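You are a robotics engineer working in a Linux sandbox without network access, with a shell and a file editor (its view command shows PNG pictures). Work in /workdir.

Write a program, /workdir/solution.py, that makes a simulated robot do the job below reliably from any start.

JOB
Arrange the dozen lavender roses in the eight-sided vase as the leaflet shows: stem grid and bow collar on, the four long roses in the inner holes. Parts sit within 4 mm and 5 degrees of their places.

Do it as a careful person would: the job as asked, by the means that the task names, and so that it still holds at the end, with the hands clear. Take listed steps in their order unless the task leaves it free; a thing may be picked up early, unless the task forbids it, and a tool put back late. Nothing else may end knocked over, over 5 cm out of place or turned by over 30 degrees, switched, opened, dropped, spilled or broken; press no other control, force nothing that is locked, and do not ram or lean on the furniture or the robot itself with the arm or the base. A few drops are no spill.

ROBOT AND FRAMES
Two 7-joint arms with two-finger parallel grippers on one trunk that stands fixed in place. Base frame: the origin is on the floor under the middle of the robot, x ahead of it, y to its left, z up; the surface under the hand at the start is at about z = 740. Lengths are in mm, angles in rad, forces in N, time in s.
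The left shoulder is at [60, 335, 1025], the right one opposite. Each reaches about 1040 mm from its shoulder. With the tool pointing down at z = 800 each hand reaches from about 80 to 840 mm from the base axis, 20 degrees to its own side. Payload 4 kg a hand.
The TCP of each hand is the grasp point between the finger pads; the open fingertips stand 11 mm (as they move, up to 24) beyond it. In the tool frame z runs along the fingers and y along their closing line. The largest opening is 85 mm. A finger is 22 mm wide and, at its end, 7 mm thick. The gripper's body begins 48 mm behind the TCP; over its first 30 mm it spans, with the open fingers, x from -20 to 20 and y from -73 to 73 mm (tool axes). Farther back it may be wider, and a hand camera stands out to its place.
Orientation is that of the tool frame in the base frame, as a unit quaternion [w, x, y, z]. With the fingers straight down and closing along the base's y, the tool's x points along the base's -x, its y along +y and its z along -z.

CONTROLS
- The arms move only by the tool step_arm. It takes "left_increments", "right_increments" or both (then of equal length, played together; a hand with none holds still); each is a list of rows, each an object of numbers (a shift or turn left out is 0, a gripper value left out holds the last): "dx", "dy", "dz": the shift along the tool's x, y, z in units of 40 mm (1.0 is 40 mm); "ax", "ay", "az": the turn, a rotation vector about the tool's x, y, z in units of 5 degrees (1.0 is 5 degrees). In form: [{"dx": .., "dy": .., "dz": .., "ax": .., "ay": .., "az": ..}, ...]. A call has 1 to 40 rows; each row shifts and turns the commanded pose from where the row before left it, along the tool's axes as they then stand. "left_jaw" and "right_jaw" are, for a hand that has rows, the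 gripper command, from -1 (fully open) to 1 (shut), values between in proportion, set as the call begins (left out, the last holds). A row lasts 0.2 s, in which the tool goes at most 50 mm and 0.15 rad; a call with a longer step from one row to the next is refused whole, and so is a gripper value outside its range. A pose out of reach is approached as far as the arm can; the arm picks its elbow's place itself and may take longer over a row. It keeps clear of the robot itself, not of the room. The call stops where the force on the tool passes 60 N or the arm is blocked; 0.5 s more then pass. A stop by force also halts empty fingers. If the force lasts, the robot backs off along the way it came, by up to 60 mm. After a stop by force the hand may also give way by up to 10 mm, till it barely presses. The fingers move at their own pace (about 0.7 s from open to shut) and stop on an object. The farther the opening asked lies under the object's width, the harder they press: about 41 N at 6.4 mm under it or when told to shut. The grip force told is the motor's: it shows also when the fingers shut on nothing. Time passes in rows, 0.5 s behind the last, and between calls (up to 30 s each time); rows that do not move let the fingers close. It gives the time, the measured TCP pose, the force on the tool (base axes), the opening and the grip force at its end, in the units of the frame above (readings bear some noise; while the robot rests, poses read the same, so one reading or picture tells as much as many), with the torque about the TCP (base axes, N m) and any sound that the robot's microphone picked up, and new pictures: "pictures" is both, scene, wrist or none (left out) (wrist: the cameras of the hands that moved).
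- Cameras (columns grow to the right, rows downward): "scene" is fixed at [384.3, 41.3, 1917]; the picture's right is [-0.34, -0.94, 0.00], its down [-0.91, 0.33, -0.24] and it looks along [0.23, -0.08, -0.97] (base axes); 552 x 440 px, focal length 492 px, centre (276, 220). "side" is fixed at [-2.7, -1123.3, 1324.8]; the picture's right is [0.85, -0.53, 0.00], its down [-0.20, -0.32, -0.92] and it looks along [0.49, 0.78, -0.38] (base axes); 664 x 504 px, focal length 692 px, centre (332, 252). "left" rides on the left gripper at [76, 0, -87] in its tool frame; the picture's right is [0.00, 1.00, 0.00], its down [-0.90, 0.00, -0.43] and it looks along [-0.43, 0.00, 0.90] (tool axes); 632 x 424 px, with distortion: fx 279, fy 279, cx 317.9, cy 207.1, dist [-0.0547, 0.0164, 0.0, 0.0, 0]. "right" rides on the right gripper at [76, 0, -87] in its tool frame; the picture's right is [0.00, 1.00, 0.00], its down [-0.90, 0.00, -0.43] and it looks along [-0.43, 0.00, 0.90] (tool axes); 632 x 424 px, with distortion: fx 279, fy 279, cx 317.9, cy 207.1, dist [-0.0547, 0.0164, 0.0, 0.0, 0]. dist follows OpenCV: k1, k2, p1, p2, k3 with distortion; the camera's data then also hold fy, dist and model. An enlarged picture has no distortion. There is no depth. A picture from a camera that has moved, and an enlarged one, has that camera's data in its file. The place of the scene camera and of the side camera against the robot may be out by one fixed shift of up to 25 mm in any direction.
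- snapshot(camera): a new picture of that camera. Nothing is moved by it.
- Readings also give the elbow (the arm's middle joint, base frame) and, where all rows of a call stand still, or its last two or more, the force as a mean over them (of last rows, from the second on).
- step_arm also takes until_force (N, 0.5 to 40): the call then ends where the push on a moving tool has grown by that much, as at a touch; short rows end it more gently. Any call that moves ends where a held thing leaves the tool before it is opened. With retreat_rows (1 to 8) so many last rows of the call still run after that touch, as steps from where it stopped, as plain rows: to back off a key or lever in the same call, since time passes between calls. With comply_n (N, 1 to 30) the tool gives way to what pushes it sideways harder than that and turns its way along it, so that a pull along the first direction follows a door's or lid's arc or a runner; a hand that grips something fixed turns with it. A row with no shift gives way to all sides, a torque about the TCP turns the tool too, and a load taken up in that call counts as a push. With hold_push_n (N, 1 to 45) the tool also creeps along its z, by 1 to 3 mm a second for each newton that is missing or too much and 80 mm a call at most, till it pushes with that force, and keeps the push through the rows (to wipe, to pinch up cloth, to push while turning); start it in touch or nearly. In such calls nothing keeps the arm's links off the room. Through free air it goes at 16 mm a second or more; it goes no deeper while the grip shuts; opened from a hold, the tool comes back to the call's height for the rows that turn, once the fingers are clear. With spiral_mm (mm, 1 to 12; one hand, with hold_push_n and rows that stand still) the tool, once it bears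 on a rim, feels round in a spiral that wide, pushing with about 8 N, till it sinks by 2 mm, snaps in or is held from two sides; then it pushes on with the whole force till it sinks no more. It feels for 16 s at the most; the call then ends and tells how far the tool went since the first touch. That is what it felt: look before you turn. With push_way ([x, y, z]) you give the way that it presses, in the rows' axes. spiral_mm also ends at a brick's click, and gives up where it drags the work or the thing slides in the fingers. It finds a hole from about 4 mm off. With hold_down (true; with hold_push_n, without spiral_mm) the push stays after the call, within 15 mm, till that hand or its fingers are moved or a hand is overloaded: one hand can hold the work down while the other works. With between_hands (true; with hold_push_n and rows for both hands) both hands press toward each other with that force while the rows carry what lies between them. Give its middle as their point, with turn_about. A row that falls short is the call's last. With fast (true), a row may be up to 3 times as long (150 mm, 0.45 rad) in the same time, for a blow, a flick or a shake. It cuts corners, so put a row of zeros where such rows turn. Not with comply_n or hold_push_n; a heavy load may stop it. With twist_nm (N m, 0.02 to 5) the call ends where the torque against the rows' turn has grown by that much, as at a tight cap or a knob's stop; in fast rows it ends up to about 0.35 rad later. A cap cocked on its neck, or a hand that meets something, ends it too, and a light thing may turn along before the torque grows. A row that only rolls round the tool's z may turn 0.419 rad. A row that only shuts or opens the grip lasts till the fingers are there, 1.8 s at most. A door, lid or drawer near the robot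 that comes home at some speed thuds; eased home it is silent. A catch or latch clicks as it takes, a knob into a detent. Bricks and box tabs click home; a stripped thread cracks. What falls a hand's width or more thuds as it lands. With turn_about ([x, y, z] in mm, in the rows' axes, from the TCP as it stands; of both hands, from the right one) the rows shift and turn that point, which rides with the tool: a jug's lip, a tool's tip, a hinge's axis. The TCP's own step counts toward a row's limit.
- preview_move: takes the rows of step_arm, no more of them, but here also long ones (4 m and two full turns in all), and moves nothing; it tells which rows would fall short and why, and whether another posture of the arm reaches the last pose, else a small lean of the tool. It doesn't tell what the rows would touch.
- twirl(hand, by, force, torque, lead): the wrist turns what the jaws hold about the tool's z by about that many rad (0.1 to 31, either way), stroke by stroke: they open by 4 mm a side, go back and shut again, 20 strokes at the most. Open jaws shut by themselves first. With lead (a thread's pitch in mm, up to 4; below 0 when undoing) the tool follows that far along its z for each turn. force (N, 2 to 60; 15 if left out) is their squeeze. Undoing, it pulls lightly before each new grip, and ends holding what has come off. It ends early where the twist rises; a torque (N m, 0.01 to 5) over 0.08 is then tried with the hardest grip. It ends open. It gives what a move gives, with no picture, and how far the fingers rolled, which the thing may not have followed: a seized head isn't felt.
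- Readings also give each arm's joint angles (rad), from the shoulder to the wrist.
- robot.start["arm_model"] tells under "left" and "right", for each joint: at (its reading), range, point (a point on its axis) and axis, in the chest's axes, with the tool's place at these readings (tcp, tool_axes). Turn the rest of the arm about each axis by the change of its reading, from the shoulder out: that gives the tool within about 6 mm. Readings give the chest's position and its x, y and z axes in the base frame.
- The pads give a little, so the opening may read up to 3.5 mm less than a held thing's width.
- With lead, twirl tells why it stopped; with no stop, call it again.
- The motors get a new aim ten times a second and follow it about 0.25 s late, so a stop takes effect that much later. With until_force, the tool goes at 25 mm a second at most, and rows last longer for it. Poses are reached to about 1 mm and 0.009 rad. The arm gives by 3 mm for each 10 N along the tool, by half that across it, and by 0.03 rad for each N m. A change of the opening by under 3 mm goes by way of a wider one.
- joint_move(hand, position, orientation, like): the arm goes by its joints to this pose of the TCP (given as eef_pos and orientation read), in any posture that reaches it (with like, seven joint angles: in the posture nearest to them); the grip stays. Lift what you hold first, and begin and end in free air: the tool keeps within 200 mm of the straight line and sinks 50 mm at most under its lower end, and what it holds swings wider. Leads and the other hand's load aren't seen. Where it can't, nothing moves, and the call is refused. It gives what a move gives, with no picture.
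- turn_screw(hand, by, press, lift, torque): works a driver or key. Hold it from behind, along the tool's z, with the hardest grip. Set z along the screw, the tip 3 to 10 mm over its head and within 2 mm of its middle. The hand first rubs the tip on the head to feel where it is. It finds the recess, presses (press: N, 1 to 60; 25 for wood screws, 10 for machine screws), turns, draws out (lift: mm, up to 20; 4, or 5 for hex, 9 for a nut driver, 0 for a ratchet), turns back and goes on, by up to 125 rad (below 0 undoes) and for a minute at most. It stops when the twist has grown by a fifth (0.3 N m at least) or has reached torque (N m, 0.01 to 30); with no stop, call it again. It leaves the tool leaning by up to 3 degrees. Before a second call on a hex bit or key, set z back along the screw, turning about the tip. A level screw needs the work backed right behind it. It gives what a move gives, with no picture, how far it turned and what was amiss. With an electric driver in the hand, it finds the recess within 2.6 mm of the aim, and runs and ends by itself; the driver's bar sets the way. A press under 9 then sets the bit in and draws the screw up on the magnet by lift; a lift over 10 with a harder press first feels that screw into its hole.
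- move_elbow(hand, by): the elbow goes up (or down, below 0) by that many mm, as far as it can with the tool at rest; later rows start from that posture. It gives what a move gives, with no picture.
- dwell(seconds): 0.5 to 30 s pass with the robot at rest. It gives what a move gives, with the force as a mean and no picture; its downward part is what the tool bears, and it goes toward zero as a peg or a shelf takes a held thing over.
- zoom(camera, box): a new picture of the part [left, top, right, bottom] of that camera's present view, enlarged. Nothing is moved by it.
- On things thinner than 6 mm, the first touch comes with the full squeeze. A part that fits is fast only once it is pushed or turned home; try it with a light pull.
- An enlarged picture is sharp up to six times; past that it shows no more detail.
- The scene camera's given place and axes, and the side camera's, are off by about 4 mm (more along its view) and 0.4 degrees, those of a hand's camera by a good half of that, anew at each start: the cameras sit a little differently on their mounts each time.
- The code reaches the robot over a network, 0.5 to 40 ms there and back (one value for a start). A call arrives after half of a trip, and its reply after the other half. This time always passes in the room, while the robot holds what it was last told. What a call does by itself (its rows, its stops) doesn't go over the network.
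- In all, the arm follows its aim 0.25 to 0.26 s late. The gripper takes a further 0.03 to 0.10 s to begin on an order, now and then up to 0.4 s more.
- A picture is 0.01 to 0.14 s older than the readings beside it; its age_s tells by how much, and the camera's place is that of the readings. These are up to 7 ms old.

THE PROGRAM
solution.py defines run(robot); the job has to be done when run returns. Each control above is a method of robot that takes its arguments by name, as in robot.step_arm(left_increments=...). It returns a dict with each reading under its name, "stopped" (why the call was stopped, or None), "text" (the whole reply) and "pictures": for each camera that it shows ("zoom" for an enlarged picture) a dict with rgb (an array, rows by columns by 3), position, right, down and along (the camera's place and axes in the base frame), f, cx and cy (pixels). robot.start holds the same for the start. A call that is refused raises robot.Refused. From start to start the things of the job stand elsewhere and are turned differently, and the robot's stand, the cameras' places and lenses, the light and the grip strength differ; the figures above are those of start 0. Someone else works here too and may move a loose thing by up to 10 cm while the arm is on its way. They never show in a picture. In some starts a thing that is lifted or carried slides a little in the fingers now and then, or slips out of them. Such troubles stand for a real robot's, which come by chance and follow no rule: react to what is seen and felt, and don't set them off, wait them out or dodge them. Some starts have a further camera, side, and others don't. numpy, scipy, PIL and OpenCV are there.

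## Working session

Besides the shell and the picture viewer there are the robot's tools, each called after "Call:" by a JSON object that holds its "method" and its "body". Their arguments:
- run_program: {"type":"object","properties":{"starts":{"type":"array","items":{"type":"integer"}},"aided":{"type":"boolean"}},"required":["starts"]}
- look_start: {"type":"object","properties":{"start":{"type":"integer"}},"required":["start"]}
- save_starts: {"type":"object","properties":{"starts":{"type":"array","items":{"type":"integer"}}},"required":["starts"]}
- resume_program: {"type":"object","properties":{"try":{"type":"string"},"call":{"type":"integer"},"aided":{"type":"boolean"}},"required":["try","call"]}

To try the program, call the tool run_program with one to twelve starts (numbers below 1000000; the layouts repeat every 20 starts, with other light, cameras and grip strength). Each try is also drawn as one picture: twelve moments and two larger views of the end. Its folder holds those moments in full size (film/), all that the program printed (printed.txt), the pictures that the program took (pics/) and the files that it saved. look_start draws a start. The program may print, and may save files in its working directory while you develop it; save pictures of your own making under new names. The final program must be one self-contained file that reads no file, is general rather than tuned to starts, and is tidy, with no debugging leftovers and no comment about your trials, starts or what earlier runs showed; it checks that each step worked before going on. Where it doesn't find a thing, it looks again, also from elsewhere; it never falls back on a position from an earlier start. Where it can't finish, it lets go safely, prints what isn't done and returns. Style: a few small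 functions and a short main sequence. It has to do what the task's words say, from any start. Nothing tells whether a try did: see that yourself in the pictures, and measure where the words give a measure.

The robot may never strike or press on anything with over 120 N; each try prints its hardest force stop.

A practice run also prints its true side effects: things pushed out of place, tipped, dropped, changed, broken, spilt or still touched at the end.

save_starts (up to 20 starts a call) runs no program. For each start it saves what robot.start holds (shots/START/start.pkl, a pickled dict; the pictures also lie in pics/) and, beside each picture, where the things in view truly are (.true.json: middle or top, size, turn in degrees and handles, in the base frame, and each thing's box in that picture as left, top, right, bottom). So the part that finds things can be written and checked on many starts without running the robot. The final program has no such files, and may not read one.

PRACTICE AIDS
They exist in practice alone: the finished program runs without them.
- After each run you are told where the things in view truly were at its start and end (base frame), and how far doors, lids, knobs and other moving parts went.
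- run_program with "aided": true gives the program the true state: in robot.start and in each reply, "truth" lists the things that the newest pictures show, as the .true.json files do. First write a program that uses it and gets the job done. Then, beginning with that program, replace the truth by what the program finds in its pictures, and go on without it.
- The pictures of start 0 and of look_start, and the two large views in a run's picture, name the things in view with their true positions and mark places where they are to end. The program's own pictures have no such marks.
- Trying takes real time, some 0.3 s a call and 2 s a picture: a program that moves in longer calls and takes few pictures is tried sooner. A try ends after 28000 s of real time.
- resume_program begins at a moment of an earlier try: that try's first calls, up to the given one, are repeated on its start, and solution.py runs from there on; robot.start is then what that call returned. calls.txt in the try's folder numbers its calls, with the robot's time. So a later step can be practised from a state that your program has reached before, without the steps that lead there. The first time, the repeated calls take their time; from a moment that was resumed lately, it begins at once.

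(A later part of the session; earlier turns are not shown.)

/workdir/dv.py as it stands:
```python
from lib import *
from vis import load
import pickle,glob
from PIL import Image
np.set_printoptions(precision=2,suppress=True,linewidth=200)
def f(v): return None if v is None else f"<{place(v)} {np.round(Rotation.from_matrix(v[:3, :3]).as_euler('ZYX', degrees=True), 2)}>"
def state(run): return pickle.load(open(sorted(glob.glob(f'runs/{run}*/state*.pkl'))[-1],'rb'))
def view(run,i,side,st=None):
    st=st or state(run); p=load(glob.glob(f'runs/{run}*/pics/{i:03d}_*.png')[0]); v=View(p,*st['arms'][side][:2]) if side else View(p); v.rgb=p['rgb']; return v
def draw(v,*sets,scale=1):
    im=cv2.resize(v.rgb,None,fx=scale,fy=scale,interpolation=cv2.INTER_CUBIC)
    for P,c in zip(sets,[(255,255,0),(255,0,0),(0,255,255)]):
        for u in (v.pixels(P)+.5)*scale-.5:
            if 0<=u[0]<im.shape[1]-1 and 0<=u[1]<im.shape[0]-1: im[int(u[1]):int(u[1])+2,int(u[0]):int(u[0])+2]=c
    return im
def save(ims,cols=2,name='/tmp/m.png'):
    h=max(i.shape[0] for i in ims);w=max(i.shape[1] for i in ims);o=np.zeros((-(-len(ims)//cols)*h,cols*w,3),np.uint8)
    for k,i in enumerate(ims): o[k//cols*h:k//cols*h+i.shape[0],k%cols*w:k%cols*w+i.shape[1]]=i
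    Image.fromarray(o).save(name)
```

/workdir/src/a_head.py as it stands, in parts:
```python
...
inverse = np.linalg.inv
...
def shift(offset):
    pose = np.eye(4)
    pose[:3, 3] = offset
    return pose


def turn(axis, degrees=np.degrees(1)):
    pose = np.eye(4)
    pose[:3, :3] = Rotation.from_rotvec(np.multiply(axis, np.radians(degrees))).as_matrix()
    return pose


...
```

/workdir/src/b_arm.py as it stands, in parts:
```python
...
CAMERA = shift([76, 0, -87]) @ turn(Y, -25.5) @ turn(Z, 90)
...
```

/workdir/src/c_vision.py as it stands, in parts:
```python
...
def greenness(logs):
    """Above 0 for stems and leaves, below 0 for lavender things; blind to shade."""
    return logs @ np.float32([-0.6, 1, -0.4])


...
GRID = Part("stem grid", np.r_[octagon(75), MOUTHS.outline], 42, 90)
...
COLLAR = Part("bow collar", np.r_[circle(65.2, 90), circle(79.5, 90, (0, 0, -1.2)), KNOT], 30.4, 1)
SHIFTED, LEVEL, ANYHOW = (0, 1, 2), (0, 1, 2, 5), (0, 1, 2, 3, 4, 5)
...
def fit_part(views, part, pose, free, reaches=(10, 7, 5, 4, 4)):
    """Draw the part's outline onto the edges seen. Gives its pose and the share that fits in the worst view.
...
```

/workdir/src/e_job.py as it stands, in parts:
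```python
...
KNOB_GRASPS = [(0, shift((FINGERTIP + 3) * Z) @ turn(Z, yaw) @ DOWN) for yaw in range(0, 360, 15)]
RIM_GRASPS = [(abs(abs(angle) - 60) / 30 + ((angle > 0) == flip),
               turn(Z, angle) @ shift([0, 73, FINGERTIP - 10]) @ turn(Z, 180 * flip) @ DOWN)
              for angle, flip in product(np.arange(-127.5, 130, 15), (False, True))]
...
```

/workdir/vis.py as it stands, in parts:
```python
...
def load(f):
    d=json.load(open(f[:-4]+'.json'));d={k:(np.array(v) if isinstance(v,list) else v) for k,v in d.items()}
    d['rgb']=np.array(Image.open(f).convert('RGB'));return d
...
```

```bash
cd /workdir && cat > picof.py <<'EOF'
EOF
python3 - <<'EOF'
from dv import *
import os
print([os.path.basename(f) for f in sorted(glob.glob('runs/025_start12/pics/3[6-9]*.png'))])
L=lambda r,n:np.array(Image.open(glob.glob(f'runs/025_start{r}/pics/{n}_*.png')[0]).convert('RGB'))
c=[int(os.path.basename(f)[:3]) for f in sorted(glob.glob('runs/025_start12/pics/3[7-9]*left.png'))]
save([L(3,122),L(3,123),L(12,513)[::-1,::-1],L(12,608)[::-1,::-1],L(12,c[0])[::-1,::-1],L(12,c[0]+2)[::-1,::-1]])
EOF
```

```text
['362_zoom.png', '363_left.png', '365_zoom.png', '369_zoom.png', '370_left.png', '372_zoom.png', '379_zoom.png', '384_right.png', '391_right.png']
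```

View /tmp/m.png

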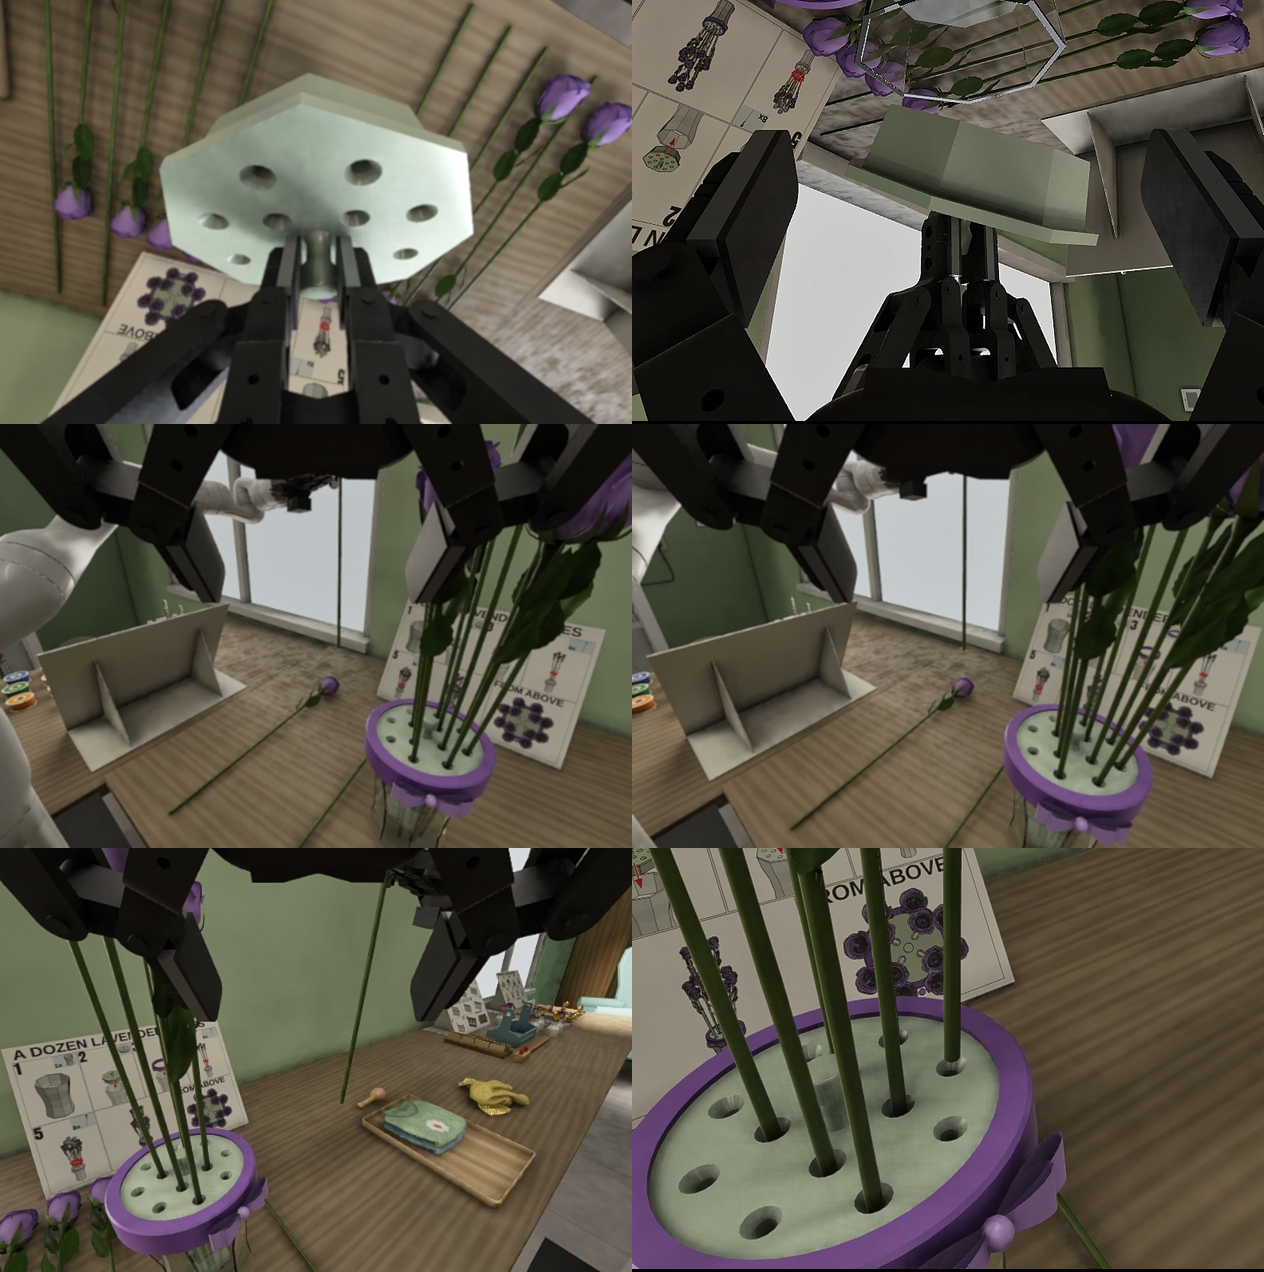

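```bash
cd /workdir && cat > t13.py <<'EOF'
from dv import *
import os,time,re
def seq(run):
    return [(int(os.path.basename(f)[:3]),os.path.basename(f)[4:-4]) for f in sorted(glob.glob(f'runs/{run}/pics/*.png'))]
def P(s):
    v=[float(x) for x in re.findall(r'-?\d+\.\d*',s)]; p=shift(v[:3]); p[:3,:3]=Rotation.from_euler('ZYX',v[3:6],degrees=True).as_matrix(); return p
cases=[]
for run in('025_start3','025_start0','025_start12','022_start1'):
    S=seq(run); st=state(run); T=[(b,c) for a,b,c in zip(S,S[1:],S[2:]) if a[1]==c[1]=='zoom' and c[0]-a[0]==2 and b[1] in('left','right')]
    L=[l for l in open(f'runs/{run}/printed.txt') if 'part_in_hand' in l]
    for k,((b,c),l) in enumerate(zip(T[:2],L)):
        sd=1 if b[1]=='left' else -1; V=[view(run,b[0],sd,st),view(run,c[0],-sd,st)]; tool=shift(st['arms'][sd][0])@V[0].given@inverse(CAMERA)
        part=COLLAR if 'collar' in l else GRID
        if 'SETBACK' in l: held=shift([0,0,27])@turn(Z,180)@turn(X,180)
        else:
            h=P(l.split('->')[1]); held=min((inverse(g) for _,g in (KNOB_GRASPS if part is GRID else RIM_GRASPS)),key=lambda g:np.abs(g-h)[:3,:3].sum()+np.abs(g-h)[:3,3].sum()/50)
        cases.append((run,part,V,tool,held))
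        if 'SETBACK' in l: break
if __name__=='__main__':
  for run,part,V,tool,held in cases:
    r=np.random.default_rng(0); t=time.time(); R=[]
    for a in sorted(np.arange(-42,42,1.),key=abs):
        p0=tool@shift(r.normal([0,0,12],[3,0,3])*1)@turn(Y,a)@shift(-12*Z)@held
        p,s=fit_part(V[:1],part,p0,ANYHOW,(20,12,7,5,4)); R.append((s,p))
    R.sort(key=lambda e:-e[0]); p2,s2=fit_part(V,part,R[0][1],ANYHOW)
    print(run,part.name,np.array([e[0] for e in R[:30:3]]),round(time.time()-t),'\n   prior',f(held),'own',f(inverse(tool)@R[0][1]),'both',f(inverse(tool)@p2),round(s2,2))
EOF
python3 t13.py; python3 - <<'EOF'
from dv import *
st=pickle.load(open(glob.glob('runs/025_start12/state12*')[0],'rb'))
v=view('025_start12',513,-1,st)
for row in (205,215,240,280,330): print(greenness(v.logs[row,286:299]), v.logs[row,286:299].mean(1).min().round(2))
EOF
```

```text
025_start3 stem grid [0.67 0.67 0.67 0.66 0.66 0.65 0.37 0.28 0.27 0.26] 5 
   prior <[ 0.  0. 27.] [180.   0. 180.]> own <[ 4.14 -0.04 27.82] [ 175.74  -27.94 -178.2 ]> both <[ 4.22 -0.09 27.71] [ 175.81  -28.12 -178.21]> 0.28
025_start0 stem grid [0.65 0.64 0.63 0.63 0.63 0.63 0.62 0.62 0.62 0.42] 4 
   prior <[ 0. -0. 27.] [-165.    0. -180.]> own <[-0.26  0.11 28.34] [-164.65   -0.01 -179.78]> both <[-0.25  0.13 28.18] [-164.62    0.12 -179.92]> 0.62
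025_start0 bow collar [0.53 0.53 0.52 0.5  0.47 0.4  0.36 0.3  0.28 0.27] 5 
   prior <[  0. -73.  14.] [ -97.5    0.  -180. ]> own <[ -2.42 -72.43  14.27] [-100.69    0.32 -179.99]> both <[ -2.34 -72.1   13.52] [-100.62   -0.12 -179.97]> 0.44
025_start12 stem grid [0.71 0.71 0.71 0.7  0.7  0.7  0.7  0.7  0.7  0.7 ] 4 
   prior <[ 0.  0. 27.] [180.   0. 180.]> own <[-0.49 -0.22 27.69] [-179.95    1.02  179.94]> both <[-0.5  -0.27 28.06] [ 179.99    0.79 -179.81]> 0.7
025_start12 bow collar [0.5  0.49 0.48 0.46 0.44 0.42 0.34 0.33 0.28 0.26] 5 
   prior <[  0. -73.  14.] [ -97.5    0.  -180. ]> own <[ -2.24 -72.72  16.19] [-102.06    0.02  179.65]> both <[ -2.13 -73.19  14.38] [-101.26    0.77 -179.6 ]> 0.51
022_start1 stem grid [0.73 0.73 0.73 0.72 0.72 0.72 0.72 0.72 0.72 0.72] 4 
   prior <[ 0.  0. 27.] [180.   0. 180.]> own <[-0.14 -0.41 30.09] [ 179.81    6.63 -179.8 ]> both <[ 0.05 -0.42 29.86] [ 179.84    6.69 -179.65]> 0.72
022_start1 bow collar [0.5  0.49 0.45 0.44 0.42 0.36 0.32 0.31 0.29 0.28] 4 
   prior <[ 0. 73. 14.] [-82.5   0.  180. ]> own <[-2.37 71.94 14.95] [-78.44  -0.01 179.63]> both <[-2.22 71.84 14.41] [ -77.78    0.62 -179.57]> 0.46
[0.   0.   0.   0.   0.01 0.04 0.1  0.13 0.09 0.04 0.01 0.   0.  ] -0.49
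[-0.01 -0.01 -0.01 -0.01 -0.    0.03  0.08  0.09  0.04  0.01 -0.   -0.01 -0.01] -0.22
[-0.01 -0.01 -0.01 -0.01 -0.01  0.02  0.07  0.06  0.02 -0.   -0.01 -0.01 -0.01] -0.19
[-0.01 -0.01 -0.01 -0.    0.01  0.04  0.06  0.03  0.01 -0.   -0.01 -0.01 -0.01] -0.12
[-0.01 -0.01 -0.01  0.    0.02  0.05  0.04  0.01 -0.   -0.01 -0.01 -0.01 -0.01] -0.03
```

```bash
cd /workdir && ls && wc -l src/*.py && cat src/a_head.py src/b_arm.py
```

```text
bak022
brief.sh
build.sh
dbg.py
dv.py
exp1.py
exp2.py
exp3.py
exp4.py
kin.py
lib.py
lib0.py
log.sh
mock.py
mont.py
picof.py
pics
runs
shots
show_truth.py
sim.py
solution.py
src
start0
t1.py
t10.py
t11.py
t12.py
t13.py
t2.py
t3.py
t4.py
t5.py
t6.py
t7.py
t8.py
t9.py
vis.py
why.py
   99 src/a_head.py
  253 src/b_arm.py
  167 src/c_vision.py
   98 src/d_roses.py
  412 src/e_job.py
  111 src/z_dev.py
 1140 total
"""Arrange a dozen roses in the eight-sided vase: stem grid, bow collar, long roses, short roses.

Lengths are in mm. Angles are in degrees, joint angles and rotation vectors in rad.
A pose is a 4 x 4 matrix in the base frame.
"""
from contextlib import suppress
from dataclasses import dataclass
from itertools import chain, product

import cv2
import numpy as np
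from scipy.optimize import least_squares
from scipy.spatial.transform import Rotation

inverse = np.linalg.inv
X, Y, Z = np.eye(3)
TABLE = 740.0
FINGERTIP = 24.0                # beyond the TCP, with the jaws nearly shut
STEM_RADIUS = 3.4
LONG, SHORT = 699.0, 499.0


class Setback(Exception):
    """A step did not work out."""


# ---------------------------------------------------------------- geometry

def shift(offset):
    pose = np.eye(4)
    pose[:3, 3] = offset
    return pose


def turn(axis, degrees=np.degrees(1)):
    pose = np.eye(4)
    pose[:3, :3] = Rotation.from_rotvec(np.multiply(axis, np.radians(degrees))).as_matrix()
    return pose


def nudge(six):
    """The pose given by a shift and a rotation vector."""
    return shift(six[:3]) @ turn(six[3:])


def frame(origin, x, z):
    """The pose at origin with this x axis, and its z axis as near to z as can be."""
    pose = shift(origin)
    y = unit(np.cross(z, x))
    pose[:3, :3] = np.c_[unit(x), y, np.cross(unit(x), y)]
    return pose


def place(pose):
    return pose[..., :3, 3]


def carry(pose, points):
    return np.asarray(points) @ pose[:3, :3].T + place(pose)


def unit(vectors):
    return vectors / np.maximum(norm(vectors)[..., None], 1e-9)


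def norm(vectors):
    return np.linalg.norm(vectors, axis=-1)


def bearing(vector):
    return np.degrees(np.arctan2(vector[1], vector[0]))


def lean(pose):
    return np.degrees(np.arccos(np.clip(pose[2, 2], -1, 1)))


def wrap(angle, period=360):
    return (angle + period / 2) % period - period / 2


def above(pose, height):
    return shift(height * Z) @ pose


def behind(pose, distance):
    return pose @ shift(-distance * Z)


def nearest_turn(pose, period, axis, heading):
    """The pose turned by whole periods so that one of its axes comes nearest to a heading."""
    return pose @ turn(Z, period * round(wrap(heading - bearing(pose[:3, :3] @ axis)) / period))


def close_to(pose, other, distance, degrees):
    angle = np.degrees(Rotation.from_matrix((inverse(pose) @ other)[:3, :3]).magnitude())
    return norm(place(pose) - place(other)) < distance and angle < degrees


# ---------------------------------------------------------------- arms

DOWN = turn(Y, 180)
CAMERA = shift([76, 0, -87]) @ turn(Y, -25.5) @ turn(Z, 90)
# Balls (x, y, z, radius) in the tool frame that cover wrist, cameras and the shut gripper, fingers last.
HAND = np.array([[0, 0, -250, 50], [0, 0, -195, 48], [0, 0, -145, 48], [55, 25, -160, 30], [55, -25, -160, 30],
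                 [0, 0, -100, 44], [80, 0, -95, 32], [0, 48, -66, 20], [0, -48, -66, 20], [0, 32, -46, 18],
                 [0, -32, -46, 18], [0, 18, -24, 18], [0, -18, -24, 18], [0, 0, 5, 15]], float)
OPEN_FINGERS = np.array([[0, y, z, 18] for y in (58, -58) for z in (-5, -45, -85)], float)
LINKS = 12                      # so many balls cover upper arm and forearm
EASY = np.array([-0.6, 0.8, -1.0, 1.5, 0, 1.2, 1.4])     # elbow up and out, wrist mid-range


def gaps_to_posts(balls, posts):
    """The least distance from balls (..., n, 4) to each upright cylinder (x, y, radius, bottom, top)."""
    x, y, z, radius = np.moveaxis(balls.astype(np.float32), -1, 0)[..., None]
    px, py, girth, bottom, top = posts.astype(np.float32).T
    out, over = np.hypot(x - px, y - py) - girth, np.maximum(bottom - z, z - top)
    gap = np.hypot(np.maximum(out, 0), np.maximum(over, 0)) + np.minimum(np.maximum(out, over), 0)
    return (gap - radius).min(-2)


def posts_around(balls):
    x, y, z, radius = balls.T
    return np.c_[x, y, radius, z - radius, z + radius]


def carry_balls(pose, balls):
    return np.c_[carry(pose, balls[:, :3]), balls[:, 3]]


class Arm:
    """One arm: its readings, its kinematics and moves that keep clear of the room."""

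    def __init__(self, cell, name):
        self.cell, self.name, self.side = cell, name, 1 if name == "left" else -1
        model, axes = cell.state["arm_model"][name], np.array(cell.state["chest axes"])
        chest = np.array(cell.state["chest position"])
        self.zero = np.array(model["at"])
        self.low, self.high = np.array(model["range"]).T + [[0.1], [-0.1]]
        self.points, self.axes = model["point"] @ axes + chest, unit(model["axis"] @ axes)
        tool = model["tool_axes"] @ axes
        self.tool = frame(model["tcp"] @ axes + chest, tool[0], tool[2])
        self.lens = View(cell.state["pictures"][name])
        self.bias, self.mount = np.zeros(3), np.eye(4)      # corrections to its readings and its camera
        self.aim = self.source = self.pose                  # as last commanded; where it last took a thing
        self.held, self.load = None, OPEN_FINGERS                # that thing's pose and balls in the tool frame
        self.random = np.random.default_rng(0)

    def reading(self, what):
        return np.array(self.cell.state[f"{self.name}_{what}"], float)

    @property
    def pose(self):
        spin = Rotation.from_quat(np.roll(self.reading("orientation"), -1))
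        return shift(self.reading("eef_pos") + self.bias) @ turn(spin.as_rotvec())

    @property
    def other(self):
        return self.cell.arms[-self.side]

    def holding(self):
        if self.reading("gripper_width") < 1.5:
            self.held, self.load = None, OPEN_FINGERS
        return self.held is not None

    def look(self, point=None, radius=120):
        """A new picture from this hand's camera; with a point, enlarged to that radius around it."""
        if point is None:
            picture = self.cell.robot.snapshot(camera=self.name)["pictures"][self.name]
        else:
            self.lens.pose = self.pose @ CAMERA
            corner = self.lens.pose[:3, :3] @ [1.5 * radius, radius, 0]
            box = np.clip(self.lens.pixels([point - corner, point + corner]), 0, self.lens.logs.shape[1::-1])
            picture = self.cell.robot.zoom(camera=self.name, box=box.astype(int).ravel().tolist())["pictures"]["zoom"]
        return View(picture, self.bias, self.mount, self.lens.tint)

    def chain(self, postures):
        """Tool poses, joint places and joint axes for rows of joint angles."""
        moved = np.tile(np.eye(4), (len(postures), 1, 1))
        points, axes = [], []
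        for point, axis, angle in zip(self.points, self.axes, (postures - self.zero).T):
            points.append(moved[:, :3, :3] @ point + place(moved))
            axes.append(moved[:, :3, :3] @ axis)
            moved[:, :3, :3] = moved[:, :3, :3] @ Rotation.from_rotvec(np.outer(angle, axis)).as_matrix()
            moved[:, :3, 3] = points[-1] - moved[:, :3, :3] @ point
        return moved @ self.tool, np.stack(points, 1), np.stack(axes, 1)

    def solve(self, pose, postures):
        """Draw each posture to the pose; also tell which ones got there."""
        for _ in range(25):
            tool, points, axes = self.chain(postures)
            twist = Rotation.from_matrix(pose[..., :3, :3] @ tool[:, :3, :3].transpose(0, 2, 1))
            miss = np.c_[(place(pose) - place(tool)) / 300, twist.as_rotvec()]
            slope = np.concatenate([np.cross(axes, place(tool)[:, None] - points) / 300, axes], 2)
            damped = slope.transpose(0, 2, 1) @ slope + 0.003 * np.eye(6)
            step = (slope @ np.linalg.solve(damped, miss[..., None]))[..., 0]
            step /= np.maximum(1, 2 * np.abs(step).max(1))[:, None]
            postures = np.clip(postures + step, self.low, self.high)
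        return postures, np.abs(miss).max(1) < 0.005

    def balls(self, postures):
        """Balls that cover upper arm, forearm, hand and load."""
        tool, points, _ = self.chain(postures)
        upper = np.linspace(points[:, 1], points[:, 3], 7, axis=1)
        fore = np.linspace(points[:, 3], points[:, 5], 6, axis=1)[:, 1:]
        held = np.r_[HAND, self.load]
        hand = held[:, :3] @ tool[:, :3, :3].transpose(0, 2, 1) + place(tool)[:, None]
        radii = np.tile(np.r_[[58] * 7, [52] * 5, held[:, 3]], (len(postures), 1))
        return np.dstack([np.concatenate([upper, fore, hand], 1), radii])

    def posts(self):
        return posts_around(self.balls(self.reading("joint angles")[None])[0])

    def gaps(self, postures, posts):
        """How far each posture keeps from each post and, lastly, the load from the arm's own links."""
        balls = self.balls(postures)
        links, load = balls[:, :LINKS, None], balls[:, None, LINKS + len(HAND):]
        own = norm(links[..., :3] - load[..., :3]) - links[..., 3] - load[..., 3]
        return np.c_[gaps_to_posts(balls[:, 2:], posts), own.min((1, 2), initial=999)]

    def postures_for(self, poses, posts):
        """Postures at the first pose that lead on through the others, with their costs."""
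        now = self.reading("joint angles")
        seeds = np.r_[[now], np.clip(self.random.normal(EASY, 1, (100, 7)), self.low, self.high)]
        first, good = self.solve(poses[0], seeds)
        first = last = first[good & (first[:, 1] > 0) & (first[:, 5] > 0)]
        if not len(first):
            return []
        cost = 0.3 * norm(first - now) + 0.4 * norm(first - EASY)
        for pose in poses:
            postures, good = self.solve(pose, last)
            if pose is poses[0]:
                room = self.gaps(postures, posts).min(1)
            else:       # from here on, fingers and load are meant to meet the work
                room = gaps_to_posts(self.balls(postures)[:, 2:LINKS + len(HAND) - 3], posts).min(1)
            slack = np.minimum(postures - self.low, self.high - postures).min(1)
            slack = np.minimum(slack, postures[:, 5])
            cost += np.maximum(0, 50 - room) / 25 + 6 * np.maximum(0, 0.25 - slack)
            cost[~good | (room < 8) | (np.abs(postures - last).max(1) > 1.0)] = np.inf
            last = postures
        return [(cost[i], first[i]) for i in np.argsort(cost)[:3] if np.isfinite(cost[i])]

    def detours(self, ends, stops):
        """Ways between two postures over some stops near the straight line of the tool, shortest first."""
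        start, goal = self.chain(ends)[0]
        twist = Rotation.from_matrix((inverse(start) @ goal)[:3, :3]).as_rotvec()
        shares = np.sort(np.c_[np.tile([0, 1], (300, 1)), self.random.random((300, stops))])
        ways = ends[0] + shares[..., None] * (ends[1] - ends[0])
        spread = self.random.uniform(0.1, 1, (len(ways), 1))
        for stop in range(1, stops + 1):
            offsets = spread * self.random.normal([0, 0, 150, 0, 0, 0], [130] * 3 + [0.5] * 3, (len(ways), 6))
            poses = [shift(share * (place(goal) - place(start)) + offset[:3]) @ start @ turn(share * twist + offset[3:])
                     for share, offset in zip(shares[:200, stop], offsets)]
            ways[:, stop] += spread * self.random.normal(0, 0.5, (len(ways), 7))
            ways[:200, stop] = self.solve(np.array(poses), ways[:200, stop])[0]
        ways = np.clip(ways, self.low, self.high)
        fine = np.concatenate([np.linspace(ways[:, i], ways[:, i + 1], 5) for i in range(stops + 1)])
        balls = self.balls(fine.reshape(-1, 7)).reshape(*fine.shape[:2], -1, 4)
        return ways[np.argsort(norm(np.diff(balls, axis=0)).max(2).sum(0))]

    def route(self, goal, posts):
        """A short clear way through joint space to the goal, or None."""
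        ends = np.array([self.reading("joint angles"), goal])
        gaps_at_ends = self.gaps(ends, posts)

        def clear(a, b, step):
            postures = np.linspace(a, b, 2 + int(np.abs(a - b).max() / step))
            allowed = gaps_at_ends - 4 + 35 * np.abs(postures[:, None] - ends).max(2)[..., None]
            return (self.gaps(postures, posts) > np.minimum(allowed.min(1), 35)).all()

        for stops in (0, 1, 2, 3):
            for way in self.detours(ends, stops) if stops else [ends]:
                if all(clear(a, b, step) for step in (0.3, 0.03) for a, b in zip(way, way[1:])):
                    return way
        return None

    def follow(self, way, pose, hop):
        """Go along a way through joint space and end exactly at the pose. A refused hop is split up."""
        stops = np.concatenate([np.linspace(a, b, 2 + int(np.abs(a - b).max() / hop))[1:]
                                for a, b in zip(way, way[1:])])
        for posture, aim in zip(stops, [*self.chain(stops)[0][:-1], pose]):
            orientation = np.roll(Rotation.from_matrix(aim[:3, :3]).as_quat(), 1)
            try:
                self.cell.state = self.cell.robot.joint_move(hand=self.name, position=(place(aim) - self.bias).tolist(),
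                                                             orientation=orientation.tolist(), like=posture.tolist())
            except self.cell.robot.Refused:
                if hop < 0.1:
                    raise
                self.follow([self.reading("joint angles"), posture], aim, hop / 3)
            self.aim = self.pose if self.cell.state["stopped"] else aim
            if self.cell.state["stopped"]:
                raise Setback(self.cell.state["stopped"])

    def travel(self, choices):
        """Go to the best of the choices, each (cost, poses to pass in turn). Gives the poses chosen."""
        posts = np.r_[self.cell.posts(), self.other.posts()]
        whims = self.cell.setbacks * self.random.random(len(choices))       # a new attempt goes another way
        choices, ranked = [(price + whim, poses) for (price, poses), whim in zip(choices, whims)], []
        for price, poses in sorted(choices, key=lambda choice: choice[0]):
            if len(ranked) > 5 and price > ranked[0][0]:
                break
            ranked += [(price + cost, posture, poses) for cost, posture in self.postures_for(poses, posts)]
            ranked.sort(key=lambda entry: entry[0])
        for _, posture, poses in ranked[:8]:
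            way = self.route(posture, np.r_[posts, [[0, 0, 3000, 0, TABLE + 60]]])
            if way is not None:
                self.follow(way, poses[0], 0.7 if self.holding() else 1.1)
                return poses
        raise Setback(f"the {self.name} arm finds no clear way")

    def step(self, rows, **options):
        self.cell.state = self.cell.robot.step_arm(**{f"{self.name}_increments": rows}, **options)

    def glide(self, pose, speed=100, touch=None):
        """Go straight to the pose. With touch (N), stop at that push and tell whether it came."""
        offset = place(pose) - place(self.aim)
        twist = Rotation.from_matrix((inverse(self.aim) @ pose)[:3, :3]).as_rotvec()
        count = int(np.clip(np.ceil(max(5 * norm(offset) / speed, norm(twist) / 0.08)), 1, 40))
        rows = []
        for i in range(count):
            axes = (self.aim @ turn(twist * i / count))[:3, :3]
            row = np.r_[offset @ axes / 40, np.degrees(twist) / 5] / count
            rows.append(dict(zip(("dx", "dy", "dz", "ax", "ay", "az"), row.tolist())))
        self.step(rows, **({"until_force": touch} if touch else {}))
        stopped = self.cell.state["stopped"]
        short = norm(place(self.pose) - place(pose)) > 8
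        self.aim = self.pose if stopped or short else pose
        if stopped and "as was asked" in stopped:
            return True
        if stopped or short:
            raise Setback(stopped or f"the {self.name} arm falls short")
        return False

    def feed(self, poses, touch):
        """Take the held thing through these poses, making up for each miss. Tells whether it touched on the way."""
        mend = np.zeros(3)
        for pose in poses:
            if self.glide(shift(mend) @ pose @ inverse(self.held), 25, touch):
                return True
            mend += 0.6 * (place(pose) - place(self.pose @ self.held))
        return False

    def jaws(self, width):
        """Set the opening; gives the opening reached."""
        self.step([{}], **{f"{self.name}_jaw": 1 - 2 * width / 85})
        return self.reading("gripper_width")

    def release(self, width):
        self.jaws(width)
        self.held, self.load = None, OPEN_FINGERS
```

```bash
cd /workdir && cat src/c_vision.py src/d_roses.py
```

```text
# ---------------------------------------------------------------- pictures

def greenness(logs):
    """Above 0 for stems and leaves, below 0 for lavender things; blind to shade."""
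    return logs @ np.float32([-0.6, 1, -0.4])


class View:
    """A picture with its camera. bias and mount correct the camera's given pose, tint its colour cast."""

    def __init__(self, picture, bias=np.zeros(3), mount=np.eye(4), tint=None):
        self.logs = np.log(cv2.GaussianBlur(np.float32(picture["rgb"]), (0, 0), 0.8) + 12)
        self.tint = np.median(self.logs, axis=(0, 1)) if tint is None else tint
        self.logs -= self.tint + np.median(self.logs - self.tint)
        self.given = frame(picture["position"], np.array(picture["right"]), picture["along"])
        self.pose = shift(bias) @ self.given @ mount
        self.focal = np.array([picture["f"], picture.get("fy", picture["f"])])
        self.centre = np.array([picture["cx"], picture["cy"]]) - 0.5
        self.bend = picture.get("dist", (0, 0))

    def pixels(self, points):
        seen = carry(inverse(self.pose), points)
        flat = seen[..., :2] / np.maximum(seen[..., 2:], 1)
        spread = np.minimum((flat ** 2).sum(-1, keepdims=True), 4)
        return flat * (1 + self.bend[0] * spread + self.bend[1] * spread ** 2) * self.focal + self.centre

    def sample(self, pixels):
        """Log colours at rows of pixels; nan outside the picture."""
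        return cv2.remap(self.logs, np.float32(np.clip(pixels, -9, 9999)), None, cv2.INTER_LINEAR,
                         borderValue=(np.nan,) * 3)

    def flatten(self, plane, xs, ys):
        """The picture laid onto the xy plane of a pose, indexed by x and y."""
        mesh = np.dstack(np.meshgrid(xs, ys, [0], indexing="ij"))
        return self.sample(self.pixels(carry(plane, mesh)))

    def at_height(self, point, height):
        """Where the line of sight through the point has that height."""
        sight = point - place(self.pose)
        return point + sight * (height - point[2]) / sight[2]

    def edges(self, outline, reach):
        """For each (point, point next along) the nearest strong edge, its normal, and whether there is one."""
        pixels, ahead = np.moveaxis(self.pixels(outline), 1, 0)
        normals = unit((ahead - pixels)[:, ::-1] * [1, -1])[:, None]
        offsets = np.linspace(-reach, reach, 81)
        probes = pixels[:, None] + offsets[:, None] * normals
        contrast = np.nan_to_num(norm(self.sample(probes + normals) - self.sample(probes - normals)))
        best = (contrast * (1 - 0.5 * (offsets / reach) ** 2)).argmax(1)
        each = np.arange(len(best))
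        return probes[each, best], normals[:, 0], (contrast[each, best] > 0.08) & (np.abs(offsets[best]) < reach)


# ---------------------------------------------------------------- vase, grid and collar

def circle(radius, count, middle=(0, 0, 0)):
    angles = np.linspace(0, 2 * np.pi, count, endpoint=False)[:, None] + [0, 0.01]
    return radius * np.dstack([np.cos(angles), np.sin(angles), 0 * angles]) + middle


def octagon(radius):
    corners = circle(radius, 8)[:, 0]
    shares = np.linspace(0.06, 0.94, 14)[:, None, None] + [[0], [0.01]]
    return np.concatenate([a + shares * (b - a) for a, b in zip(corners, np.roll(corners, -1, 0))])


@dataclass
class Part:
    """A part's frame lies in the middle of its top face, with x toward a corner; the bow is at -y."""
    name: str
    outline: np.ndarray
    height: float               # over the table
    period: int                 # the outline repeats after this turn


# Each hole: the length of its rose, and its mouth in the grid's frame with z along the bore.
HOLES = ([(LONG, turn(Z, 45 + 90 * k) @ shift(24.2 * X) @ turn(Y, 3.4)) for k in range(4)]
         + [(SHORT, turn(Z, 22.5 + 45 * k) @ shift(49.6 * X) @ turn(Y, 7.9)) for k in range(8)])
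VASE = Part("vase", np.r_[octagon(73.7), octagon(68.7)], 200, 45)
MOUTHS = Part("grid on the vase", np.concatenate([circle(6.7, 14, place(mouth)) for _, mouth in HOLES]), 206, 90)
GRID = Part("stem grid", np.r_[octagon(75), MOUTHS.outline], 42, 90)
KNOT = circle(5.5, 24, (0, -88.1, -13.6))
COLLAR = Part("bow collar", np.r_[circle(65.2, 90), circle(79.5, 90, (0, 0, -1.2)), KNOT], 30.4, 1)
SHIFTED, LEVEL, ANYHOW = (0, 1, 2), (0, 1, 2, 5), (0, 1, 2, 3, 4, 5)


def edge_field(along_x, along_y):
    """Edge directions as doubled angles, so that light-to-dark equals dark-to-light."""
    return np.stack([along_x ** 2 - along_y ** 2, 2 * along_x * along_y], -1)


def match_part(view, part, near, span):
    """The best match of the part lying level within span of a point, at that point's height: (score, pose)."""
    cell, half = 2.0, 43
    steps = np.arange(-span // cell - half, span // cell + half + 1) * cell
    flat = view.flatten(shift(near), steps, steps)
    field = np.nan_to_num(edge_field(*np.gradient(flat, axis=(0, 1))).sum(2))
    field = cv2.GaussianBlur(field / (norm(field)[..., None] + 0.01), (0, 0), 0.8)
    found = []
    for yaw in range(0, part.period, 3):
        points, ahead = np.moveaxis(carry(turn(Z, yaw), part.outline)[..., :2], 1, 0)
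        template = np.zeros((2 * half + 1, 2 * half + 1, 2), np.float32)
        np.add.at(template, tuple(np.rint(points / cell + half).astype(int).T), -edge_field(*unit(ahead - points).T))
        _, score, _, (j, i) = cv2.minMaxLoc(cv2.matchTemplate(field, template, cv2.TM_CCORR))
        found.append((score / len(points), shift(near + [steps[i + half], steps[j + half], 0]) @ turn(Z, yaw)))
    return max(found, key=lambda entry: entry[0])


def fit_part(views, part, pose, free, reaches=(10, 7, 5, 4, 4)):
    """Draw the part's outline onto the edges seen. Gives its pose and the share that fits in the worst view.

    free tells which of the three shifts and three turns may change.
    """
    def posed(values):
        six = np.zeros(6)
        six[list(free)] = values
        return pose @ nudge(six * np.repeat([1, 0.01], 3))

    def misses(values):
        points = carry(posed(values), part.outline[:, 0])
        return [np.where(seen, ((view.pixels(points) - found) * normals).sum(1), 9)
                for view, (found, normals, seen) in zip(views, edges)]

    values = np.zeros(len(free))
    for reach in reaches:
        edges = [view.edges(carry(posed(values), part.outline), reach) for view in views]
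        values = least_squares(lambda v: np.concatenate(misses(v) + [v / 10]), values,
                               loss="cauchy", f_scale=reach / 6).x
    return posed(values), min(np.mean(np.abs(miss) < 1) for miss in misses(values))


def fit_mount(views, grids):
    """How a camera must sit for the grid poses seen in its views to be one: (mount, grid, worst miss in mm)."""
    holes = np.array([place(mouth) for _, mouth in HOLES])
    seen = [carry(inverse(view.pose) @ grid, holes) for view, grid in zip(views, grids)]

    def posed(values):
        return nudge(values[:6] * [2, 2, 4, 0.004, 0.004, 0.004]), shift(values[6:9]) @ turn(Z, values[9])

    def misses(values):
        mount, grid = posed(values)
        return np.cross([carry(inverse(view.given @ mount) @ grid, holes) for view in views], unit(np.array(seen)))

    start = np.r_[np.zeros(6), place(grids[0]), bearing(grids[0][:3, 0])]
    values = least_squares(lambda v: np.r_[misses(v).ravel(), 0.4 * v[:6]], start).x
    return *posed(values), norm(misses(values)).max()


def turn_to_bow(view, ring):
    """The collar's pose: the ring's, turned so that the bow is at -y."""
    poses = [ring @ turn(Z, yaw) for yaw in np.arange(0, 360, 0.5)]
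    along = np.arange(-48, 49)
    colours = np.array([view.flatten(pose @ shift(-11 * Z), along, [-88, -89, -90]).mean(1) for pose in poses])
    lavender, light, out = greenness(colours) < -0.1, np.nan_to_num(colours.mean(2)), np.abs(along)
    loops = lavender[:, out < 35].mean(1) - 0.3 * lavender[:, out > 42].mean(1)
    knot = light[:, out < 4].mean(1) - light[:, (out > 6) & (out < 12)].mean(1)
    return poses[(loops * (1 + np.tanh(knot))).argmax()]


def see_part(view, part, rough, free=LEVEL):
    """The exact pose of a part that is roughly at this one, and the share of its outline that fits."""
    matches = [match_part(view, part, place(rough) + rise * Z, 60)[1] for rise in (0, -7, 7)]
    poses = [rough] + [nearest_turn(pose, part.period, X, bearing(rough[:, 0])) for pose in matches]
    return max((fit_part([view], part, turn_to_bow(view, pose) if part is COLLAR else pose, free) for pose in poses),
               key=lambda fit: fit[1])


# ---------------------------------------------------------------- roses

BLOOM_RADIUS = 25.0
LEAFY = 165.0                   # the length that leaves and bloom take up
BLOOM_INSET = 13.0              # the bloom's widest place lies this far short of the rose's length


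@dataclass
class Rose:
    """A rose's frame lies at its cut end, with x toward the bloom."""
    length: float
    pose: np.ndarray

    def balls(self, start=0):
        stem = [[x, 0, 0, 8] for x in np.arange(start, self.length - 150, 30)]
        leaves_and_bloom = [[self.length - back, 0, 0, min(26, LEAFY - back)] for back in range(25, 150, 30)]
        return carry_balls(self.pose, np.array(stem + leaves_and_bloom))

    def gap(self, point):
        """How far a point is from the lying rose, seen from above."""
        along, aside, _ = carry(inverse(self.pose), point)
        return min(np.hypot(along - np.clip(along, start, self.length), aside) - radius
                   for start, radius in ((0, STEM_RADIUS), (self.length - LEAFY + 20, 20)))


def find_roses(view, middle):
    """The roses that lie on the table: each is a bloom with leaves and a thin green line leading away."""
    cell, steps = 2.0, np.arange(-800, 800, 2.0)
    level = np.array([middle[0], middle[1], TABLE + 13])
    flat = view.flatten(shift(level), steps, steps)
    flat -= np.nanmedian(flat[250:550, 200:600], axis=(0, 1))
    green = np.nan_to_num(greenness(flat))
    ridge = cv2.morphologyEx(green, cv2.MORPH_TOPHAT, cv2.getStructuringElement(cv2.MORPH_ELLIPSE, (9, 9)))
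    bare = (np.ptp(flat, axis=2) < 0.2) & (np.abs(green) < 0.06) & (flat.mean(2) > -0.7)
    evidence = np.float32(np.clip(np.minimum(ridge, green) / 0.15, 0, 1.3) - bare)
    inside = cv2.distanceTransform(np.uint8(green < -0.12), cv2.DIST_L2, 5) * cell
    inside = cv2.GaussianBlur(inside, (0, 0), 2)
    blooms = np.argwhere((inside > 12) & (inside == cv2.dilate(inside, np.ones((21, 21)))))

    headings = np.repeat(circle(1, 900)[:, 0, :2], 7, 0)
    asides = headings[:, ::-1] * [1, -1] * np.tile(np.arange(-9, 10, 3), 900)[:, None]
    along = np.arange(50, LONG - 25, 4)
    leafy, stem, further = along < 160, (along > 180) & (along < SHORT - 25), along > SHORT + 2
    roses = []
    for bloom in blooms:
        lines = np.float32(bloom + (asides[:, None] + along[:, None] * headings[:, None]) / cell)[..., ::-1]
        votes, greens = (cv2.remap(layer, lines, None, cv2.INTER_LINEAR) for layer in (evidence, green))
        scores = votes[:, stem].mean(1) * ((greens[:, leafy] > 0.1).mean(1) > 0.7)
        goes_on = (votes[:, further] > 0.3).mean(1)
        best = (scores * (1 + 0.3 * goes_on)).argmax()
        ends_short = goes_on[best] < 0.2 and votes[best, further][:7].mean() < -0.3
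        if scores[best] > 0.45 and (ends_short or goes_on[best] > 0.5):
            length = SHORT if ends_short else LONG
            top = level + np.r_[steps[bloom] + asides[best], 0]
            end = view.at_height(top + (length - BLOOM_INSET) * np.r_[headings[best], 0], TABLE + STEM_RADIUS)
            top = view.at_height(top, TABLE + BLOOM_RADIUS)
            roses.append(Rose(length, frame(top, top - end, Z) @ shift((BLOOM_INSET - length) * X)))
    return roses


def trace_stem(view, plane, grip, swing):
    """Find a stem that lies about the x axis of a plane, with its cut end near the origin.

    It passes within 15 mm of the axis at x = grip and may be turned by swing degrees.
    Gives the plane moved onto the stem, or None.
    """
    xs, ys = np.arange(-120.0, grip - 10, 2), np.arange(-240, 240.1, 0.5)
    strip = cv2.GaussianBlur(view.flatten(plane, xs, ys), (1, 3), 0)
    green = greenness(strip)
    looks = np.dstack([strip.mean(2), 3 * green])
    facing = abs(unit(carry(inverse(plane), place(view.pose))[1:])[1])
    beside = int(round((STEM_RADIUS + 2.5) / facing / 0.5))
    contrast = np.minimum(*[norm(looks - np.roll(looks, way * beside, 1)) for way in (1, -1)])
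    evidence = np.tanh(contrast / 0.4) * np.clip(green / 0.15, 0, 1)

    offsets, angles = np.array(list(product(np.arange(-15, 15.1), np.radians(np.arange(-swing, swing, 0.2))))).T
    lines = offsets[:, None] + np.tan(angles)[:, None] * (xs - grip)
    votes = evidence[np.arange(len(xs)), np.clip(np.rint((lines - ys[0]) / 0.5).astype(int), 0, len(ys) - 1)]
    best = np.nansum(votes[:, xs > 0], 1).argmax()
    typical = np.nanpercentile(np.r_[votes[best, xs > 30], 0], 60)
    if typical < 0.4:
        return None
    end = xs[np.nancumsum(votes[best] - 0.4 * typical).argmin()]
    line = lines[best]
    for _ in range(3):
        rows, columns = np.nonzero((np.abs(ys - line[:, None]) < 4) & (xs[:, None] > end) & (evidence > 0.1))
        slope, offset = np.polyfit(xs[rows], ys[columns], 1, w=evidence[rows, columns])
        line = offset + slope * xs
    return plane @ shift([end, offset + slope * end, 0]) @ turn(np.arctan(slope) * Z)


def stem_shows(view, pose, start):
    """Whether a stem runs along the x axis of the pose, from x = start on."""
    facing = frame(place(pose), pose[:3, 0], place(view.pose) - place(pose))
    colours = view.flatten(facing, start + np.arange(45), [-1.5, 0, 1.5])
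    return ((greenness(colours) > 0.1) & (colours.mean(2) < -0.1)).mean(0).max() > 0.7
```

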